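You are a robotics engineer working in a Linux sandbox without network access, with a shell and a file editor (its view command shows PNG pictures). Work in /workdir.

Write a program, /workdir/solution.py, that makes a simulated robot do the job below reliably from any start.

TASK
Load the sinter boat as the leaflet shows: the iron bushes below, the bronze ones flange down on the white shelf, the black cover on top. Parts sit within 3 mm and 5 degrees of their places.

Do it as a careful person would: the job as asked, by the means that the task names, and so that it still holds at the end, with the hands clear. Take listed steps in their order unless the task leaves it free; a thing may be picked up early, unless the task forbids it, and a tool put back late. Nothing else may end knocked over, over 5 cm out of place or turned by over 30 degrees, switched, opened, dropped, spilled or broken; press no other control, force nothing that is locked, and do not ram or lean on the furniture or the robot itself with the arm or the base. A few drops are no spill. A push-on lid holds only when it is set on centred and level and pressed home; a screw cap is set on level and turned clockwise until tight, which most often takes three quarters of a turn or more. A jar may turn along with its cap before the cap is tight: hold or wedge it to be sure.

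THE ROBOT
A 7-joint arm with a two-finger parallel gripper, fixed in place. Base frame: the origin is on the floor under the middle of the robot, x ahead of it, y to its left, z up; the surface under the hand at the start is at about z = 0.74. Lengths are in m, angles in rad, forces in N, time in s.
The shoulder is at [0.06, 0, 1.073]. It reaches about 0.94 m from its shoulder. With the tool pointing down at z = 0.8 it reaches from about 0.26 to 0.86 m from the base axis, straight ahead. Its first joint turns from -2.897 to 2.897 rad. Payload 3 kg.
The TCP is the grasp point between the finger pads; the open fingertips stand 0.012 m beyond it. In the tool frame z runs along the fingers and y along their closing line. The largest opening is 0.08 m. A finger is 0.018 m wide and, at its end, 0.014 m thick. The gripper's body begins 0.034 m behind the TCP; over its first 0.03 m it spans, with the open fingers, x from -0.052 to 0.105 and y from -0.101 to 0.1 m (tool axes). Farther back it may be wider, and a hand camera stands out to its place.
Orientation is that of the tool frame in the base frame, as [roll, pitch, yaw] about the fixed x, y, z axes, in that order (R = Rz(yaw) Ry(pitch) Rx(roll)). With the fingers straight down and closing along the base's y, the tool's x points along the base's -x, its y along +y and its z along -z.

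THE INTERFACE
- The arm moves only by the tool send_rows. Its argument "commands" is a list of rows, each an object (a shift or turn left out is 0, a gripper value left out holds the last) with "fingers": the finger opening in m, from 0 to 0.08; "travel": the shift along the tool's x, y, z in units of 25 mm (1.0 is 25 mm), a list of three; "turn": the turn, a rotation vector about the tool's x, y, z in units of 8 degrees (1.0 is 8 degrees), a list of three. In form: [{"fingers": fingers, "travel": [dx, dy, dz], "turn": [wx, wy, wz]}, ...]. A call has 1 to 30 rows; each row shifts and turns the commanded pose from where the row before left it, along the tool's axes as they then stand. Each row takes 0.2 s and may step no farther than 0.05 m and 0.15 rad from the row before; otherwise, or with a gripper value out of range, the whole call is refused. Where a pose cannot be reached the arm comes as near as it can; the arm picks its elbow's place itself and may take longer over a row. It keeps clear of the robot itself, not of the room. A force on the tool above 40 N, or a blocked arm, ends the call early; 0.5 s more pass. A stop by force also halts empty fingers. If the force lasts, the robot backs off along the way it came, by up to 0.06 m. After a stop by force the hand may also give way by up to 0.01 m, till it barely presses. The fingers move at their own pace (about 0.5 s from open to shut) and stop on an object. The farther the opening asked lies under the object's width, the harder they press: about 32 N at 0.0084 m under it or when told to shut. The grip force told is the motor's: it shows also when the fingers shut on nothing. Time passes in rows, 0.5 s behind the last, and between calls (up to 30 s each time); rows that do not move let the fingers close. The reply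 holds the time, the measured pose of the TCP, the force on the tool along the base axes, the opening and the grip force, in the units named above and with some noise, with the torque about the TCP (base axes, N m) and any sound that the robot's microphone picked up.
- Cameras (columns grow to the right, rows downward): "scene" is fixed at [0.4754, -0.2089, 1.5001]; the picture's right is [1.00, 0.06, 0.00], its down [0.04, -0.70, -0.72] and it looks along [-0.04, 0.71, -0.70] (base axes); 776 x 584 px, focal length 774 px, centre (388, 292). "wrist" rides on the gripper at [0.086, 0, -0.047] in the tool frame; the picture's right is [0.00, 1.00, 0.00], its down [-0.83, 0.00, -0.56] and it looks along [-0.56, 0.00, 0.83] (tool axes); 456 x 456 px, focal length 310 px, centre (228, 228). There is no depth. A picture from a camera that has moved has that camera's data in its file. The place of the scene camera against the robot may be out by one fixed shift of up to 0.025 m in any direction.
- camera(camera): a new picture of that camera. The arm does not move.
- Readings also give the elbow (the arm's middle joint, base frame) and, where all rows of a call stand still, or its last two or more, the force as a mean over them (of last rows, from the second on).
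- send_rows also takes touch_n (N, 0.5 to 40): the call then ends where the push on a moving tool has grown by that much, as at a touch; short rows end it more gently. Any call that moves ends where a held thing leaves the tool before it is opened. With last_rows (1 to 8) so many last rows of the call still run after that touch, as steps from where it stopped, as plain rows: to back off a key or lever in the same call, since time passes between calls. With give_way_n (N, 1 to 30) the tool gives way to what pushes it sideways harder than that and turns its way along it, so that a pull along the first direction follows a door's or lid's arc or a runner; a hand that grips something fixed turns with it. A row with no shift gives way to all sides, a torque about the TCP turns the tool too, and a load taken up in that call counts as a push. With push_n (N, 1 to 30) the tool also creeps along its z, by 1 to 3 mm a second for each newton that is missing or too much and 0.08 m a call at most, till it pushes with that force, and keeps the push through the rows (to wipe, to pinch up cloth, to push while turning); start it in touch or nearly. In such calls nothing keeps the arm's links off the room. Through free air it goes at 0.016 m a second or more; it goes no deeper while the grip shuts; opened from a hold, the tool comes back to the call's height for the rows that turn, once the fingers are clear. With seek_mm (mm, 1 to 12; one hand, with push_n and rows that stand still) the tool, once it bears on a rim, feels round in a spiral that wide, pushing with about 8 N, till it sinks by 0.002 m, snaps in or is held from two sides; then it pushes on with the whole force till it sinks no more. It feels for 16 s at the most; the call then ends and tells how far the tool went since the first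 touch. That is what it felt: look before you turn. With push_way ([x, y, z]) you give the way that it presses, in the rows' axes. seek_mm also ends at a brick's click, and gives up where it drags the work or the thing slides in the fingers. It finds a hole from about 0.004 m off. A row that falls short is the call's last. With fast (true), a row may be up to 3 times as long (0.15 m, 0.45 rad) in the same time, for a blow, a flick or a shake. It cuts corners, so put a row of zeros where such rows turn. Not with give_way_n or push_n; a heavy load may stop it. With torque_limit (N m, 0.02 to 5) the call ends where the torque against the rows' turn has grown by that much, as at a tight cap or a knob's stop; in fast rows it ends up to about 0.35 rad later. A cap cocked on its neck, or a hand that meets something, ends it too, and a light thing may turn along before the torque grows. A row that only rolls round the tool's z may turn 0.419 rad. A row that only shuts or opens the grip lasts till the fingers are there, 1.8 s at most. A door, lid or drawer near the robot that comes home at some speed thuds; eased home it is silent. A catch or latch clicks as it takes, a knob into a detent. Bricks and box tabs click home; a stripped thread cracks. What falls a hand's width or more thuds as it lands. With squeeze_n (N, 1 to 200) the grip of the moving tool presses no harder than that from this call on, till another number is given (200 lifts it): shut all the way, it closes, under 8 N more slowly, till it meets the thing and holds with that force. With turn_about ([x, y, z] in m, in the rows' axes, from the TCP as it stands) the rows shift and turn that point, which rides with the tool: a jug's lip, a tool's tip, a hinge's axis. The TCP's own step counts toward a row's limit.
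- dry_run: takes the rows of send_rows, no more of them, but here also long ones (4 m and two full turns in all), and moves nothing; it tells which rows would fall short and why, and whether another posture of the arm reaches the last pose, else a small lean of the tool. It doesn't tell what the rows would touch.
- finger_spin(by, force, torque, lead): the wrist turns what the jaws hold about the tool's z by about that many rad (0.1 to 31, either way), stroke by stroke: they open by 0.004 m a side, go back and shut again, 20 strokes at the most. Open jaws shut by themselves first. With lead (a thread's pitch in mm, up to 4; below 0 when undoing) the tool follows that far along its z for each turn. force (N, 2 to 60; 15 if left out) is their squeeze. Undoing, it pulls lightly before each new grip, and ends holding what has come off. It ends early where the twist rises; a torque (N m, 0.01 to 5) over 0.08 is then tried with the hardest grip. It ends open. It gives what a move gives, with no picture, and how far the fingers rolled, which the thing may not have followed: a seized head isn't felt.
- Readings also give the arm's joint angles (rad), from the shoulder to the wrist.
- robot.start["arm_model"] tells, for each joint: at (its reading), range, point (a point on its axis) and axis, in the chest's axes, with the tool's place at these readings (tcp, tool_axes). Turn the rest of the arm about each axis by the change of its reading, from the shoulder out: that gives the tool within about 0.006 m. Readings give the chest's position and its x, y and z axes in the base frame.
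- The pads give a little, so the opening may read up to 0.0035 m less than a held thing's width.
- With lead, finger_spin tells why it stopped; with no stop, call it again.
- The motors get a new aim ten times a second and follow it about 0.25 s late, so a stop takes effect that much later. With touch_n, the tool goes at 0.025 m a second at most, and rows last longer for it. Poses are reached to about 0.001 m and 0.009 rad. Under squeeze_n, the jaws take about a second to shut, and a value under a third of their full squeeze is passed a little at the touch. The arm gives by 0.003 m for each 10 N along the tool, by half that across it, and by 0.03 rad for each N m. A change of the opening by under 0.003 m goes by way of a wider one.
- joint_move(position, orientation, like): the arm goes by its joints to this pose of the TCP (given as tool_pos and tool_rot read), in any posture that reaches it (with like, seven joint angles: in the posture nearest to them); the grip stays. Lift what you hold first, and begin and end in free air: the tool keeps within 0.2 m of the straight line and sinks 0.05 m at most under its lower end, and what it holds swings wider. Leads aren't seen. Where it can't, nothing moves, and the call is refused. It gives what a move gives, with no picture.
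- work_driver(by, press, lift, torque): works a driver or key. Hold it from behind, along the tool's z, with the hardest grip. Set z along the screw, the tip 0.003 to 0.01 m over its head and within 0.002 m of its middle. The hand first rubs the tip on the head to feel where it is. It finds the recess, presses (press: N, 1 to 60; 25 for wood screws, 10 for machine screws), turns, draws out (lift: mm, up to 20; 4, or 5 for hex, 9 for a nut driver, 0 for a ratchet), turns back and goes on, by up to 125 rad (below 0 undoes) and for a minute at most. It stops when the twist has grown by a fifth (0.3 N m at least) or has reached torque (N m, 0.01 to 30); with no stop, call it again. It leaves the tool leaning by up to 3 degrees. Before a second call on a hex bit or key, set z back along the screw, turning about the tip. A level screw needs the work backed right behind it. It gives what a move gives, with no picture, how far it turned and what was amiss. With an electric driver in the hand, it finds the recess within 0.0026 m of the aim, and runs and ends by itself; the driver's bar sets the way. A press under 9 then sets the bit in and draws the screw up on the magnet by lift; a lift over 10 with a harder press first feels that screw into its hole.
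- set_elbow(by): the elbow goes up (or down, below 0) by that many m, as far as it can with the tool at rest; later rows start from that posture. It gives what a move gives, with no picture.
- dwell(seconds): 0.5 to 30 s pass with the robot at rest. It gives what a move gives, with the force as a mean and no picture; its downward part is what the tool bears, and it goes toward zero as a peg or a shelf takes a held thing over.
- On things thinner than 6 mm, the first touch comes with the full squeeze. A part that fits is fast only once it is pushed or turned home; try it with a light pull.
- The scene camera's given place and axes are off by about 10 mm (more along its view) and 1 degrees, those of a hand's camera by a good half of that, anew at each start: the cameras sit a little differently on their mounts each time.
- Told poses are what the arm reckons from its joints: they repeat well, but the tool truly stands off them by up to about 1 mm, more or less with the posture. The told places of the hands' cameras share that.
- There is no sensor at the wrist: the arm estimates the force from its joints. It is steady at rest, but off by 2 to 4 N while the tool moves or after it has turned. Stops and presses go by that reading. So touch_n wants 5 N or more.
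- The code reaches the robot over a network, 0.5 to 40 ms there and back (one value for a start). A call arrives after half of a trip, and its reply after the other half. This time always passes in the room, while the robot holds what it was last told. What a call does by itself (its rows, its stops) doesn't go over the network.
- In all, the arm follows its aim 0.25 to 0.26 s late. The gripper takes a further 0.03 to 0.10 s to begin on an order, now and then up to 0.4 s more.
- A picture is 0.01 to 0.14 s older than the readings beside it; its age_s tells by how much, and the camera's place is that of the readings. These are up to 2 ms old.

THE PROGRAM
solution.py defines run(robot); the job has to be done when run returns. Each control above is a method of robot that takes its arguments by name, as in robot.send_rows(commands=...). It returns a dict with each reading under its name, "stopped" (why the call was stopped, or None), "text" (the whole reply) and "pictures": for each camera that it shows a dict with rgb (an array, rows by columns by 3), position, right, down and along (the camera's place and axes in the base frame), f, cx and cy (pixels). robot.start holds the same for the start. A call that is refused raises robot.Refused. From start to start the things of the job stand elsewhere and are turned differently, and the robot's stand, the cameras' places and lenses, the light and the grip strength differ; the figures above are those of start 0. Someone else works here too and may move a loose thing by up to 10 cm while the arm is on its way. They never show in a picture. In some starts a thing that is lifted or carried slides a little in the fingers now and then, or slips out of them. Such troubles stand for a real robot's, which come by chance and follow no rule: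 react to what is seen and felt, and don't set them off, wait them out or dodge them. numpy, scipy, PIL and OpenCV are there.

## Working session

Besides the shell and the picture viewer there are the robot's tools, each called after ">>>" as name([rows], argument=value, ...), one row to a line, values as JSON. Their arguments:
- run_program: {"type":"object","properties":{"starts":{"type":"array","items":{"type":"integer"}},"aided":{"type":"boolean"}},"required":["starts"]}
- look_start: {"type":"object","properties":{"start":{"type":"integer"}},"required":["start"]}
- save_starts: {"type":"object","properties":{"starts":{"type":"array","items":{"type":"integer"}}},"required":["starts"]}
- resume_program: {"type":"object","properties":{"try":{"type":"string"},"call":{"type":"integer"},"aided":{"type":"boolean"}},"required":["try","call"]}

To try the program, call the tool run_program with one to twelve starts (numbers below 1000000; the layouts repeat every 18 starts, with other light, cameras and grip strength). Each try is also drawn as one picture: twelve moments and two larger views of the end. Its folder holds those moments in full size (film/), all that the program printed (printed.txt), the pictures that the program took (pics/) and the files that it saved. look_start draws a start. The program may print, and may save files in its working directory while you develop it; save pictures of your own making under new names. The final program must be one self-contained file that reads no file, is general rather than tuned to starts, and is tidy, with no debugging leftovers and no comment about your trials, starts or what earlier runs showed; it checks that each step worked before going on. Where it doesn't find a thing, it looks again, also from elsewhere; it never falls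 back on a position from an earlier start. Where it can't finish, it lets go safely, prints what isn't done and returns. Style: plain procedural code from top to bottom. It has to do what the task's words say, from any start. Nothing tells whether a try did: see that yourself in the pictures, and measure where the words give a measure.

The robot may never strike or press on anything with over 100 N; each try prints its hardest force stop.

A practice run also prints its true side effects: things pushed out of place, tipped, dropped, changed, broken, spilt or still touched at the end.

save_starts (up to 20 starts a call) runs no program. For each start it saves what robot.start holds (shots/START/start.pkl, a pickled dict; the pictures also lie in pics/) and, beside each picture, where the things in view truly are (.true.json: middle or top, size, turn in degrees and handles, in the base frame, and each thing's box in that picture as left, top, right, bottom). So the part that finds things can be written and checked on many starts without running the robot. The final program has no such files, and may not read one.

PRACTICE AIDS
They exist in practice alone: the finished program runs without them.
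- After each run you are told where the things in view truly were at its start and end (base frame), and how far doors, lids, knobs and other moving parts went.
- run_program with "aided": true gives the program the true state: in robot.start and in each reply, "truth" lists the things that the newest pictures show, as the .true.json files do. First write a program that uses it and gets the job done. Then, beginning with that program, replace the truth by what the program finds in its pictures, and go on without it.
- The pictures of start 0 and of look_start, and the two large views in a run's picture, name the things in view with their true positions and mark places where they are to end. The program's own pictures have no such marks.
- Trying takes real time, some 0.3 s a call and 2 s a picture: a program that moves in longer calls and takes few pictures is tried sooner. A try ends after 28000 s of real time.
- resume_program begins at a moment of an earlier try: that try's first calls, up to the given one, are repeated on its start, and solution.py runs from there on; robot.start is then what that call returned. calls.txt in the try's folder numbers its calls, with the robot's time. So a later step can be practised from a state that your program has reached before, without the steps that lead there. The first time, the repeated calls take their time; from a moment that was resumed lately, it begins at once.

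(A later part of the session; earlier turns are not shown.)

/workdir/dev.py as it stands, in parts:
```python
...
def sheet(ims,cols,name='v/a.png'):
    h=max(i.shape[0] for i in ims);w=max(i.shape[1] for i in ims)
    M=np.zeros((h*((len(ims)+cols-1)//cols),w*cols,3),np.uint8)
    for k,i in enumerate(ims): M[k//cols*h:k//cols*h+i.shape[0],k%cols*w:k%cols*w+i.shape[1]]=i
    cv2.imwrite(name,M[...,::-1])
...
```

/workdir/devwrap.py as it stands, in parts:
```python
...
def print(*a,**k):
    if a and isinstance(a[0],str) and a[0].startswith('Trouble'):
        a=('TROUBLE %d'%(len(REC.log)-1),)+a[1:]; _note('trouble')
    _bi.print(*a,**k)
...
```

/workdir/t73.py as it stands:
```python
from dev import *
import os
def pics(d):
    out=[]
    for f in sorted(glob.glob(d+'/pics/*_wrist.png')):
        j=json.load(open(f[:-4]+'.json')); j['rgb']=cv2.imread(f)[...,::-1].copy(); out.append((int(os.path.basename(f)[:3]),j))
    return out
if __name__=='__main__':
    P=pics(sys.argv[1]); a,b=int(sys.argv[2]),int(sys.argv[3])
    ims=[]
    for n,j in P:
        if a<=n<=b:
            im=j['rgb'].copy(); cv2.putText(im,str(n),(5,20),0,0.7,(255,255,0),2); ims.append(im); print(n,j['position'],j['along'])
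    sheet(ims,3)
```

View /workdir/v/a.png

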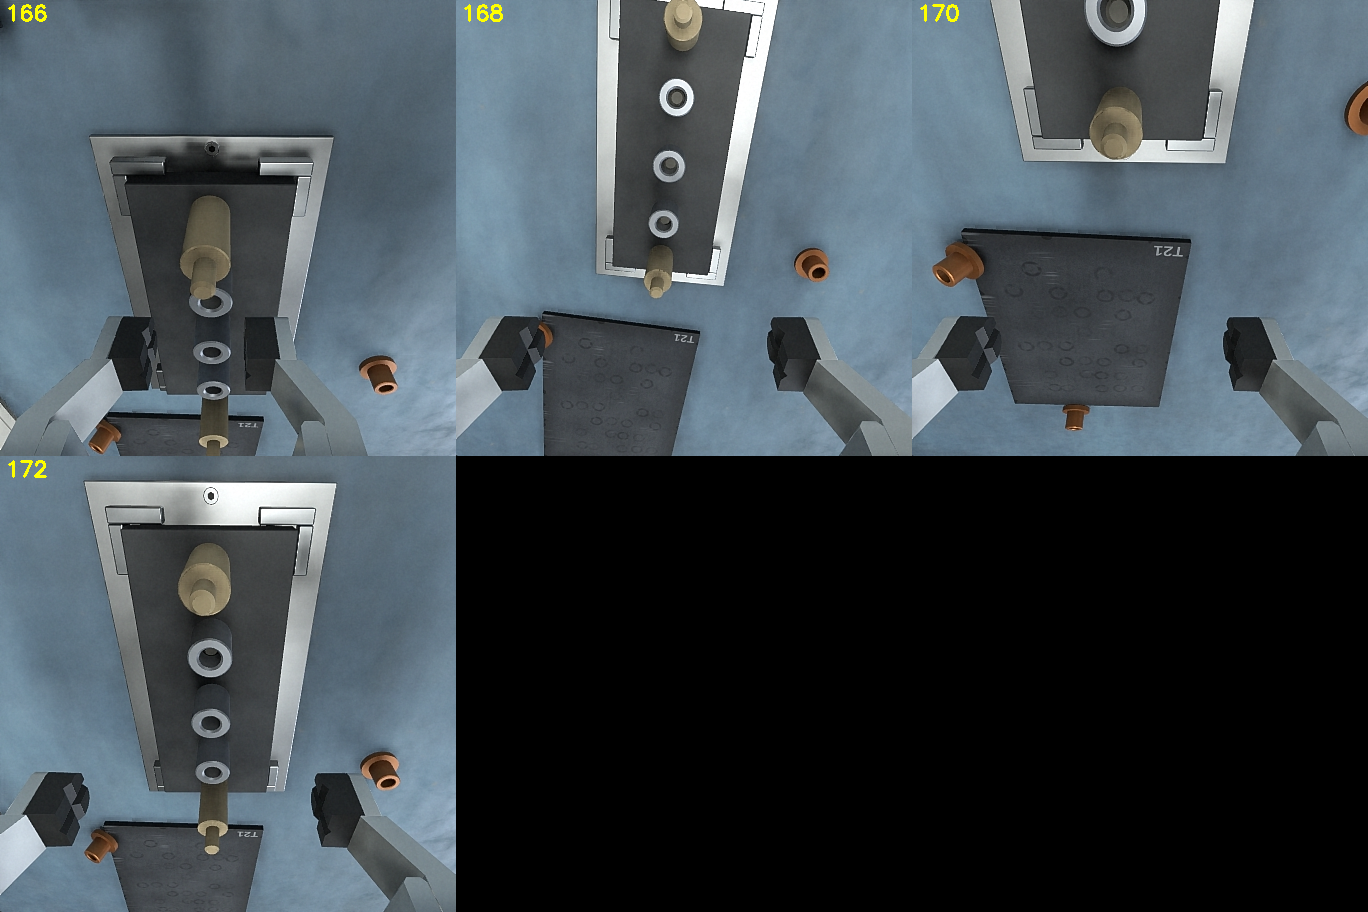

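```bash
cd /workdir; ls runs | grep -E "start61[0-9][0-9]" ; ls shots | grep -E "^61[0-9][0-9]$"; wc -l solution.py; grep -nE "open\(|truth|imwrite|pickle|np\.load|debug|DEBUG|TODO|trial|earlier run|start [0-9]" solution.py; grep -n "print(" solution.py; grep -nE "^import|^from" solution.py
```

```text
2068 solution.py
1272:            trial = shifted(tool, lift * UP)
1273:            grip = grip_on(trial, held)
1276:                     + 200 * max(0, 0.004 - spare) + 0.05 * abs(to_polar(trial)[3] - EASY_SPIN) + edge_risk(grip))
1277:            if touching < 0.003 + 0.1 * lever(trial, part) or lift > 0.014 or best and total >= best["cost"]:
1279:            space = room(trial, opening, others)
1280:            if space < (0.002 if part["kind"] in ROUND else 0.001) or room(trial, opening, [part]) < 0.002:
1283:            skew = abs(trial["rot"][:, 1] @ part["rot"][:, 2])
1284:            firm = skew < 0.05 and touching > 0.0035 and lever(trial, part) < 0.04
1290:            total += crowding(space) + flange_risk(trial, part, width)
1292:            if (not best or total < best["cost"]) and in_reach(trial):
1293:                aside = way_out(trial, opening, held, others)
1295:                    best = {"cost": total, "tool": trial, "opening": opening, "width": width,
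1888:        trial = shifted(tool, miss)
1889:        straight(shifted(trial, (peg + 0.009) * UP))
1890:        straight(shifted(trial, (peg + 0.005) * UP))
1891:        feel(shifted(trial, -0.006 * UP))
1893:            feel(shifted(trial, -0.002 * UP), 14)
1897:        straight(shifted(trial, (peg + 0.025) * UP))
1010:        print("The arm keeps its posture:", refusal)
1671:            print("Trouble:", trouble)
2040:            print("Trouble:", trouble)
2054:        print("The hand stays where it is:", trouble)
2063:        print("Giving up:", reason)
2066:        print("Not done:", ", ".join(step[0] for step in steps_left()))
2068:        print("Done: all twelve parts were seen at their places.")
7:import functools
8:import itertools
10:import cv2
11:import numpy as np
12:from scipy.optimize import least_squares
13:from scipy.spatial.transform import Rotation
```

>>> run_program(starts=[6126,6128,6129,6130,6132,6134,6136,6137])

```text
start 6126: the program ran to its end; ended at 476 s after 235 calls; force stops 0; side effects: none; picture: runs/056_start6126/film.png
truly, at the start (base frame, m): long iron bush middle [0.734, 0.072, 0.754], turned -61.0 degrees; flanged bronze bush middle [0.731, -0.01, 0.751], turned 107.0 degrees; long iron bush middle [0.5, 0.034, 0.754], turned -80.0 degrees; flanged bronze bush middle [0.771, -0.081, 0.751], turned -143.0 degrees; long iron bush middle [0.532, 0.382, 0.76], turned -92.0 degrees; flanged bronze bush middle [0.603, 0.232, 0.757], turned 73.0 degrees; ceramic prop middle [0.496, 0.084, 0.77], turned -116.0 degrees; ceramic prop middle [0.677, 0.064, 0.77], turned 146.0 degrees; ceramic prop middle [0.471, -0.075, 0.77], turned -60.0 degrees; ceramic prop middle [0.792, -0.197, 0.77], turned -106.0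 degrees; ceramic shelf middle [0.631, -0.307, 0.764], turned -117.0 degrees; graphite cover middle [0.711, -0.347, 0.758], turned -117.0 degrees; sinter boat base middle [0.6, -0.035, 0.76], turned -90.0 degrees; plate rest middle [0.671, -0.327, 0.747], turned -117.0 degrees; bush carrier tray middle [0.571, 0.286, 0.743], turned 17.0 degrees
truly, at the end (base frame, m): long iron bush middle [0.599, -0.035, 0.774], turned -112.0 degrees; flanged bronze bush middle [0.6, -0.083, 0.823], turned 63.0 degrees; long iron bush middle [0.6, 0.011, 0.774], turned -130.0 degrees; flanged bronze bush middle [0.6, 0.01, 0.823], turned -62.0 degrees; long iron bush middle [0.6, -0.081, 0.774], turned -132.0 degrees; flanged bronze bush middle [0.6, -0.036, 0.823], turned 48.0 degrees; ceramic prop middle [0.6, 0.053, 0.79], turned -127.0 degrees; ceramic prop middle [0.6, -0.123, 0.842], turned 65.0 degrees; ceramic prop middle [0.6, -0.123, 0.79], turned -50.0 degrees; ceramic prop middle [0.6, 0.053, 0.842], turned -16.0 degrees; ceramic shelf middle [0.6, -0.036, 0.814], turned -90.0 degrees; graphite cover middle [0.599, -0.034, 0.86], turned -90.0 degrees; sinter boat base middle [0.6, -0.035, 0.76], turned -90.0 degrees; plate rest middle [0.671, -0.327, 0.747], turned -117.0 degrees; bush carrier tray middle [0.571, 0.286, 0.743], turned 17.0 degrees
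Done: all twelve parts were seen at their places.

start 6128: the program ran to its end; ended at 531 s after 250 calls; force stops 0; side effects: none; picture: runs/056_start6128/film.png
truly, at the start (base frame, m): long iron bush middle [0.597, 0.102, 0.754], turned -31.0 degrees; flanged bronze bush middle [0.467, 0.043, 0.751], turned -78.0 degrees; long iron bush middle [0.618, 0.34, 0.76], turned 91.0 degrees; flanged bronze bush middle [0.795, 0.116, 0.751], turned -33.0 degrees; long iron bush middle [0.79, -0.034, 0.754], turned -40.0 degrees; flanged bronze bush middle [0.713, 0.273, 0.755], turned 64.0 degrees; ceramic prop middle [0.744, 0.102, 0.77], turned -13.0 degrees; ceramic prop middle [0.791, -0.468, 0.77], turned 101.0 degrees; ceramic prop middle [0.652, -0.411, 0.77], turned 44.0 degrees; ceramic prop middle [0.436, -0.359, 0.77], turned 9.0 degrees; ceramic shelf middle [0.721, -0.33, 0.764], turned -92.0 degrees; graphite cover middle [0.811, -0.332, 0.758], turned -92.0 degrees; sinter boat base middle [0.65, -0.035, 0.76], turned -90.0 degrees; bush carrier tray middle [0.618, 0.25, 0.743], turned -6.0 degrees
truly, at the end (base frame, m): long iron bush middle [0.651, -0.08, 0.774], turned 82.0 degrees; flanged bronze bush middle [0.652, -0.036, 0.823], turned -84.0 degrees; long iron bush middle [0.651, 0.011, 0.774], turned 60.0 degrees; flanged bronze bush middle [0.652, -0.082, 0.823], turned 18.0 degrees; long iron bush middle [0.651, -0.035, 0.774], turned 8.0 degrees; flanged bronze bush middle [0.652, 0.011, 0.823], turned -20.0 degrees; ceramic prop middle [0.651, 0.053, 0.79], turned -21.0 degrees; ceramic prop middle [0.651, -0.123, 0.842], turned 58.0 degrees; ceramic prop middle [0.652, 0.053, 0.842], turned 79.0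 degrees; ceramic prop middle [0.651, -0.123, 0.79], turned 53.0 degrees; ceramic shelf middle [0.652, -0.036, 0.814], turned -90.0 degrees; graphite cover middle [0.652, -0.035, 0.86], turned -90.0 degrees; sinter boat base middle [0.651, -0.035, 0.76], turned -90.0 degrees; bush carrier tray middle [0.617, 0.249, 0.743], turned -6.0 degrees
Done: all twelve parts were seen at their places.

start 6129: the program ran to its end; ended at 544 s after 257 calls; force stops 0; side effects: none; picture: runs/056_start6129/film.png
truly, at the start (base frame, m): long iron bush middle [0.586, 0.22, 0.754], turned -176.0 degrees; flanged bronze bush middle [0.796, -0.01, 0.751], turned 21.0 degrees; long iron bush middle [0.763, 0.108, 0.754], turned 106.0 degrees; flanged bronze bush middle [0.513, 0.298, 0.751], turned -96.0 degrees; long iron bush middle [0.725, 0.198, 0.76], turned 39.0 degrees; flanged bronze bush middle [0.856, 0.275, 0.751], turned -98.0 degrees; ceramic prop middle [0.798, -0.064, 0.77], turned 143.0 degrees; ceramic prop middle [0.528, 0.041, 0.77], turned -96.0 degrees; ceramic prop middle [0.49, -0.183, 0.77], turned -71.0 degrees; ceramic prop middle [0.703, -0.163, 0.77], turned -94.0 degrees; ceramic shelf middle [0.531, -0.399, 0.75], turned 161.0 degrees; graphite cover middle [0.791, -0.254, 0.758], turned -86.0 degrees; plate rest middle [0.746, -0.257, 0.747], turned -86.0 degrees; sinter boat base middle [0.65, 0.015, 0.76], turned -90.0 degrees
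truly, at the end (base frame, m): long iron bush middle [0.65, -0.031, 0.774], turned 106.0 degrees; flanged bronze bush middle [0.651, 0.061, 0.823], turned -38.0 degrees; long iron bush middle [0.651, 0.061, 0.774], turned 157.0 degrees; flanged bronze bush middle [0.651, 0.014, 0.823], turned -130.0 degrees; long iron bush middle [0.651, 0.015, 0.774], turned 22.0 degrees; flanged bronze bush middle [0.651, -0.031, 0.823], turned -177.0 degrees; ceramic prop middle [0.651, -0.073, 0.842], turned -152.0 degrees; ceramic prop middle [0.65, 0.103, 0.79], turned -101.0 degrees; ceramic prop middle [0.651, 0.103, 0.842], turned -48.0 degrees; ceramic prop middle [0.651, -0.073, 0.79], turned -80.0 degrees; ceramic shelf middle [0.651, 0.014, 0.814], turned -90.0 degrees; graphite cover middle [0.651, 0.015, 0.86], turned -90.0 degrees; plate rest middle [0.741, -0.257, 0.747], turned -86.0 degrees; sinter boat base middle [0.65, 0.015, 0.76], turned -90.0 degrees
Trouble: the fingers did not shut on the iron
Done: all twelve parts were seen at their places.

start 6130: the program ran to its end; ended at 477 s after 236 calls; force stops 0; side effects: none; picture: runs/056_start6130/film.png
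truly, at the start (base frame, m): long iron bush middle [0.75, -0.107, 0.754], turned 69.0 degrees; flanged bronze bush middle [0.441, 0.136, 0.751], turned 26.0 degrees; long iron bush middle [0.781, 0.316, 0.754], turned 51.0 degrees; flanged bronze bush middle [0.719, -0.019, 0.751], turned 6.0 degrees; long iron bush middle [0.756, 0.094, 0.754], turned -169.0 degrees; flanged bronze bush middle [0.449, 0.199, 0.751], turned 74.0 degrees; ceramic prop middle [0.698, -0.101, 0.77], turned -60.0 degrees; ceramic prop middle [0.382, -0.021, 0.77], turned -127.0 degrees; ceramic prop middle [0.429, -0.234, 0.77], turned 48.0 degrees; ceramic prop middle [0.476, -0.287, 0.77], turned 33.0 degrees; ceramic shelf middle [0.553, -0.326, 0.75], turned -93.0 degrees; graphite cover middle [0.712, -0.305, 0.758], turned -81.0 degrees; sinter boat base middle [0.6, -0.035, 0.76], turned -90.0 degrees; bush carrier tray middle [0.635, 0.245, 0.743], turned 0.0 degrees
truly, at the end (base frame, m): long iron bush middle [0.601, -0.035, 0.774], turned 137.0 degrees; flanged bronze bush middle [0.602, -0.036, 0.823], turned 7.0 degrees; long iron bush middle [0.601, -0.08, 0.774], turned 27.0 degrees; flanged bronze bush middle [0.602, -0.082, 0.823], turned -52.0 degrees; long iron bush middle [0.601, 0.011, 0.774], turned -87.0 degrees; flanged bronze bush middle [0.601, 0.01, 0.823], turned 46.0 degrees; ceramic prop middle [0.601, 0.053, 0.79], turned -52.0 degrees; ceramic prop middle [0.602, -0.123, 0.79], turned -123.0 degrees; ceramic prop middle [0.602, 0.053, 0.842], turned 65.0 degrees; ceramic prop middle [0.602, -0.123, 0.842], turned 68.0 degrees; ceramic shelf middle [0.602, -0.035, 0.814], turned -90.0 degrees; graphite cover middle [0.601, -0.036, 0.86], turned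 -90.0 degrees; sinter boat base middle [0.601, -0.035, 0.76], turned -90.0 degrees; bush carrier tray middle [0.635, 0.245, 0.743], turned 0.0 degrees
Done: all twelve parts were seen at their places.

start 6132: the program ran to its end; ended at 491 s after 239 calls; force stops 0; side effects: none; picture: runs/056_start6132/film.png
truly, at the start (base frame, m): long iron bush middle [0.787, 0.091, 0.754], turned -10.0 degrees; flanged bronze bush middle [0.752, -0.095, 0.751], turned -93.0 degrees; long iron bush middle [0.837, 0.002, 0.754], turned 40.0 degrees; flanged bronze bush middle [0.725, 0.356, 0.757], turned 160.0 degrees; long iron bush middle [0.835, 0.213, 0.754], turned -134.0 degrees; flanged bronze bush middle [0.46, 0.259, 0.751], turned -144.0 degrees; ceramic prop middle [0.534, -0.082, 0.77], turned -107.0 degrees; ceramic prop middle [0.833, -0.221, 0.77], turned -17.0 degrees; ceramic prop middle [0.503, -0.288, 0.77], turned 108.0 degrees; ceramic prop middle [0.583, -0.363, 0.77], turned -172.0 degrees; ceramic shelf middle [0.674, -0.295, 0.764], turned -90.0 degrees; graphite cover middle [0.764, -0.296, 0.758], turned -90.0 degrees; bush carrier tray middle [0.685, 0.245, 0.743], turned 0.0 degrees; sinter boat base middle [0.65, -0.035, 0.76], turned -90.0 degrees
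truly, at the end (base frame, m): long iron bush middle [0.651, -0.036, 0.774], turned 43.0 degrees; flanged bronze bush middle [0.65, 0.009, 0.823], turned -161.0 degrees; long iron bush middle [0.65, -0.081, 0.774], turned 130.0 degrees; flanged bronze bush middle [0.65, -0.083, 0.823], turned 132.0 degrees; long iron bush middle [0.65, 0.01, 0.774], turned 136.0 degrees; flanged bronze bush middle [0.65, -0.037, 0.823], turned -176.0 degrees; ceramic prop middle [0.651, 0.052, 0.79], turned -97.0 degrees; ceramic prop middle [0.65, -0.124, 0.842], turned 74.0 degrees; ceramic prop middle [0.65, -0.124, 0.79], turned 125.0 degrees; ceramic prop middle [0.651, 0.052, 0.842], turned -137.0 degrees; ceramic shelf middle [0.65, -0.036, 0.814], turned -90.0 degrees; graphite cover middle [0.651, -0.035, 0.86], turned -91.0 degrees; bush carrier tray middle [0.685, 0.245, 0.743], turned 0.0 degrees; sinter boat base middle [0.65, -0.035, 0.76], turned -90.0 degrees
Done: all twelve parts were seen at their places.

start 6134: the program ran to its end; ended at 495 s after 240 calls; force stops 0; side effects: none; picture: runs/056_start6134/film.png
truly, at the start (base frame, m): long iron bush middle [0.461, 0.433, 0.754], turned 171.0 degrees; flanged bronze bush middle [0.463, 0.127, 0.751], turned -1.0 degrees; long iron bush middle [0.804, 0.396, 0.76], turned 113.0 degrees; flanged bronze bush middle [0.781, -0.015, 0.751], turned -24.0 degrees; long iron bush middle [0.716, 0.36, 0.76], turned -74.0 degrees; flanged bronze bush middle [0.833, 0.249, 0.751], turned 151.0 degrees; ceramic prop middle [0.495, -0.331, 0.77], turned 71.0 degrees; ceramic prop middle [0.532, 0.095, 0.77], turned 151.0 degrees; ceramic prop middle [0.806, -0.119, 0.77], turned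 125.0 degrees; ceramic prop middle [0.537, -0.062, 0.77], turned 102.0 degrees; ceramic shelf middle [0.614, -0.268, 0.764], turned -70.0 degrees; graphite cover middle [0.698, -0.237, 0.758], turned -70.0 degrees; sinter boat base middle [0.65, 0.065, 0.76], turned -90.0 degrees; plate rest middle [0.656, -0.252, 0.747], turned -70.0 degrees
truly, at the end (base frame, m): long iron bush middle [0.65, 0.065, 0.774], turned 124.0 degrees; flanged bronze bush middle [0.65, 0.065, 0.823], turned -18.0 degrees; long iron bush middle [0.65, 0.018, 0.774], turned 161.0 degrees; flanged bronze bush middle [0.65, 0.111, 0.823], turned -69.0 degrees; long iron bush middle [0.65, 0.111, 0.774], turned -103.0 degrees; flanged bronze bush middle [0.65, 0.019, 0.823], turned -137.0 degrees; ceramic prop middle [0.65, 0.153, 0.842], turned 108.0 degrees; ceramic prop middle [0.65, -0.023, 0.79], turned 140.0 degrees; ceramic prop middle [0.65, -0.022, 0.842], turned 179.0 degrees; ceramic prop middle [0.65, 0.153, 0.79], turned 109.0 degrees; ceramic shelf middle [0.65, 0.065, 0.814], turned -90.0 degrees; graphite cover middle [0.651, 0.066, 0.86], turned -90.0 degrees; sinter boat base middle [0.65, 0.065, 0.76], turned -90.0 degrees; plate rest middle [0.657, -0.252, 0.747], turned -70.0 degrees
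Done: all twelve parts were seen at their places.

start 6136: the program ran to its end; ended at 780 s after 337 calls; force stops 0; side effects: none; picture: runs/056_start6136/film.png
truly, at the start (base frame, m): long iron bush middle [0.601, 0.356, 0.754], turned 67.0 degrees; flanged bronze bush middle [0.789, 0.006, 0.751], turned 113.0 degrees; long iron bush middle [0.569, -0.133, 0.754], turned 165.0 degrees; flanged bronze bush middle [0.764, 0.201, 0.757], turned -147.0 degrees; long iron bush middle [0.665, 0.098, 0.76], turned -16.0 degrees; flanged bronze bush middle [0.644, 0.199, 0.757], turned 45.0 degrees; ceramic prop middle [0.537, -0.185, 0.77], turned 44.0 degrees; ceramic prop middle [0.457, -0.159, 0.77], turned 76.0 degrees; ceramic prop middle [0.459, -0.389, 0.77], turned 161.0 degrees; ceramic prop middle [0.729, -0.5, 0.77], turned 180.0 degrees; ceramic shelf middle [0.725, -0.345, 0.764], turned -84.0 degrees; graphite cover middle [0.814, -0.336, 0.758], turned -84.0 degrees; bush carrier tray middle [0.685, 0.195, 0.743], turned 0.0 degrees
truly, at the end (base frame, m): long iron bush middle [0.65, -0.039, 0.774], turned 33.0 degrees; flanged bronze bush middle [0.649, -0.132, 0.823], turned 67.0 degrees; flanged bronze bush middle [0.65, -0.087, 0.823], turned -164.0 degrees; ceramic prop middle [0.651, 0.003, 0.842], turned 80.0 degrees; ceramic prop middle [0.65, -0.173, 0.79], turned 68.0 degrees; ceramic prop middle [0.65, 0.002, 0.79], turned -155.0 degrees; ceramic prop middle [0.65, -0.173, 0.842], turned 30.0 degrees; ceramic shelf middle [0.65, -0.086, 0.814], turned -91.0 degrees; graphite cover middle [0.65, -0.085, 0.86], turned -90.0 degrees; bush carrier tray middle [0.685, 0.195, 0.743], turned 0.0 degrees
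Trouble: a move stopped: stopped in row 7: the held thing left the tool; the commanded pose is now the measured one
Trouble: a move stopped: stopped in row 22: the held thing left the tool; the commanded pose is now the measured one
Done: all twelve parts were seen at their places.

start 6137: the program ran to its end; ended at 550 s after 259 calls; force stops 0; side effects: none; picture: runs/056_start6137/film.png
truly, at the start (base frame, m): long iron bush middle [0.849, -0.071, 0.754], turned -159.0 degrees; flanged bronze bush middle [0.616, 0.116, 0.751], turned -145.0 degrees; long iron bush middle [0.85, 0.061, 0.754], turned 173.0 degrees; flanged bronze bush middle [0.864, 0.124, 0.757], turned -150.0 degrees; long iron bush middle [0.636, 0.35, 0.754], turned 156.0 degrees; flanged bronze bush middle [0.697, 0.219, 0.755], turned -119.0 degrees; ceramic prop middle [0.524, -0.463, 0.77], turned -94.0 degrees; ceramic prop middle [0.568, -0.081, 0.77], turned -93.0 degrees; ceramic prop middle [0.636, -0.243, 0.77], turned -48.0 degrees; ceramic prop middle [0.829, -0.133, 0.77], turned -4.0 degrees; ceramic shelf middle [0.692, -0.44, 0.764], turned -70.0 degrees; graphite cover middle [0.771, -0.384, 0.758], turned -70.0 degrees; sinter boat base middle [0.7, -0.085, 0.76], turned -90.0 degrees
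truly, at the end (base frame, m): long iron bush middle [0.701, -0.038, 0.774], turned -108.0 degrees; flanged bronze bush middle [0.701, -0.086, 0.823], turned -157.0 degrees; long iron bush middle [0.701, -0.131, 0.774], turned 129.0 degrees; flanged bronze bush middle [0.702, -0.132, 0.823], turned -70.0 degrees; long iron bush middle [0.701, -0.084, 0.774], turned 125.0 degrees; flanged bronze bush middle [0.701, -0.039, 0.823], turned 154.0 degrees; ceramic prop middle [0.701, -0.173, 0.842], turned -49.0 degrees; ceramic prop middle [0.701, 0.003, 0.79], turned -83.0 degrees; ceramic prop middle [0.701, 0.003, 0.842], turned -25.0 degrees; ceramic prop middle [0.701, -0.173, 0.79], turned 21.0 degrees; ceramic shelf middle [0.701, -0.085, 0.814], turned -90.0 degrees; graphite cover middle [0.701, -0.086, 0.86], turned -90.0 degrees; sinter boat base middle [0.7, -0.085, 0.76], turned -90.0 degrees
Trouble: a move stopped: stopped in row 8: the held thing left the tool; the commanded pose is now the measured one
Done: all twelve parts were seen at their places.
```

```bash
cd /workdir; cat > t99.py <<'E'
from t73 import *
P=pics('runs/056_start6136')
ims=[]
for n,j in P:
    p=j['position']; a=j['along']
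    if abs(p[0]-0.655)<0.012 and p[2]>0.985 and a[2]<-0.9 and n>60 and abs(p[1]+0.13)<0.03:
        im=j['rgb'].copy(); cv2.putText(im,str(n),(5,20),0,0.7,(255,255,0),2); ims.append(im); print(n,p,a)
sheet(ims[-9:],3)
E
python3 t99.py; cmp solution.py final_v9.py && echo same
```

```text
163 [0.6437, -0.1269, 0.9994] [0.0531, 0.3774, -0.9246]
186 [0.6498, -0.1328, 1.0535] [0.0006, 0.3832, -0.9237]
274 [0.6438, -0.1273, 1.0521] [0.0509, 0.3811, -0.9231]
293 [0.6439, -0.1269, 1.0505] [0.0537, 0.3811, -0.9229]
356 [0.6449, -0.1282, 1.0512] [0.0526, 0.3843, -0.9217]
378 [0.6495, -0.1344, 1.1043] [-0.0011, 0.3863, -0.9224]
same
```

View /workdir/v/a.png

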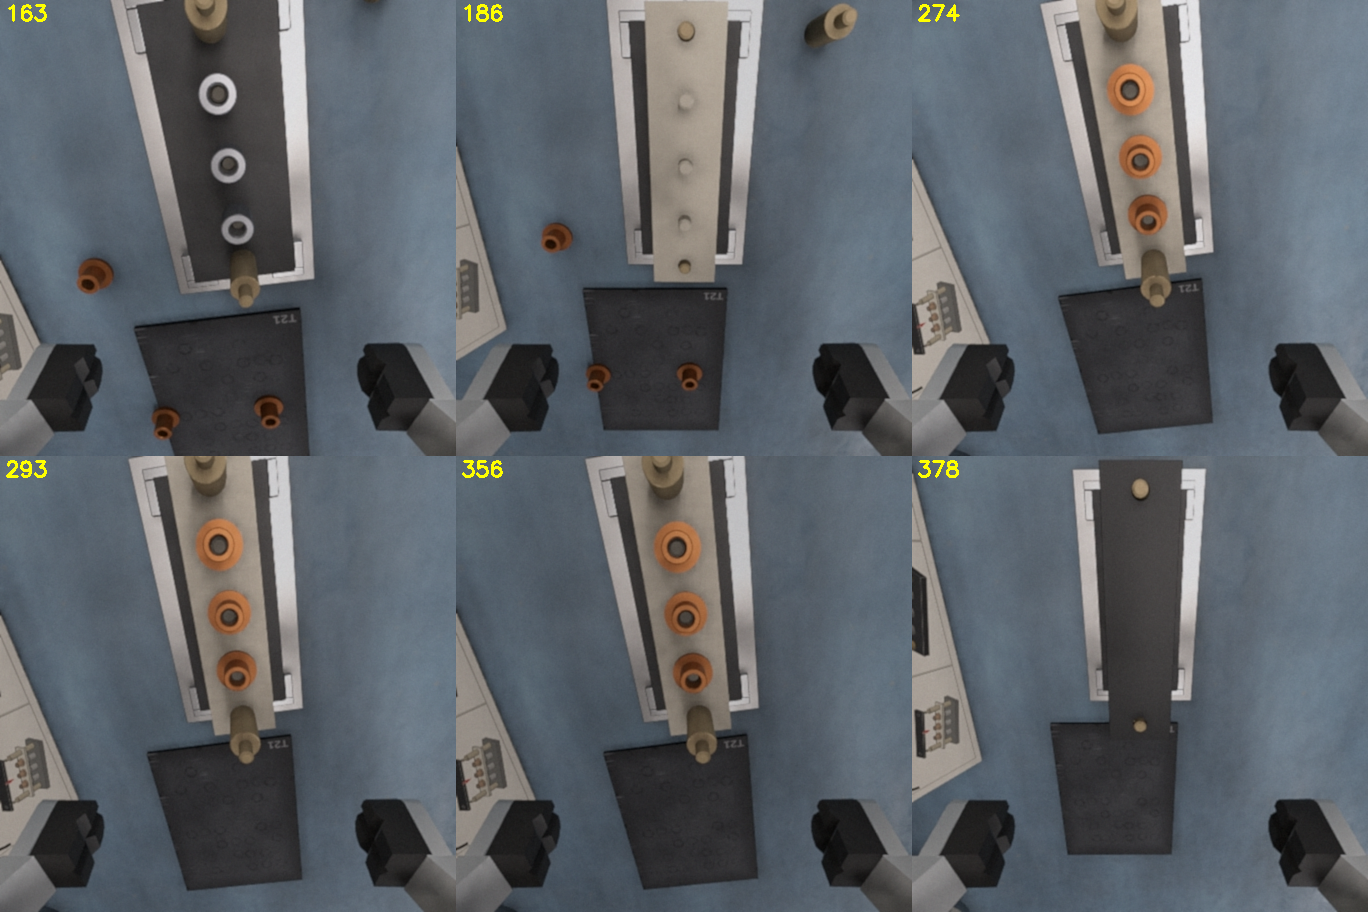

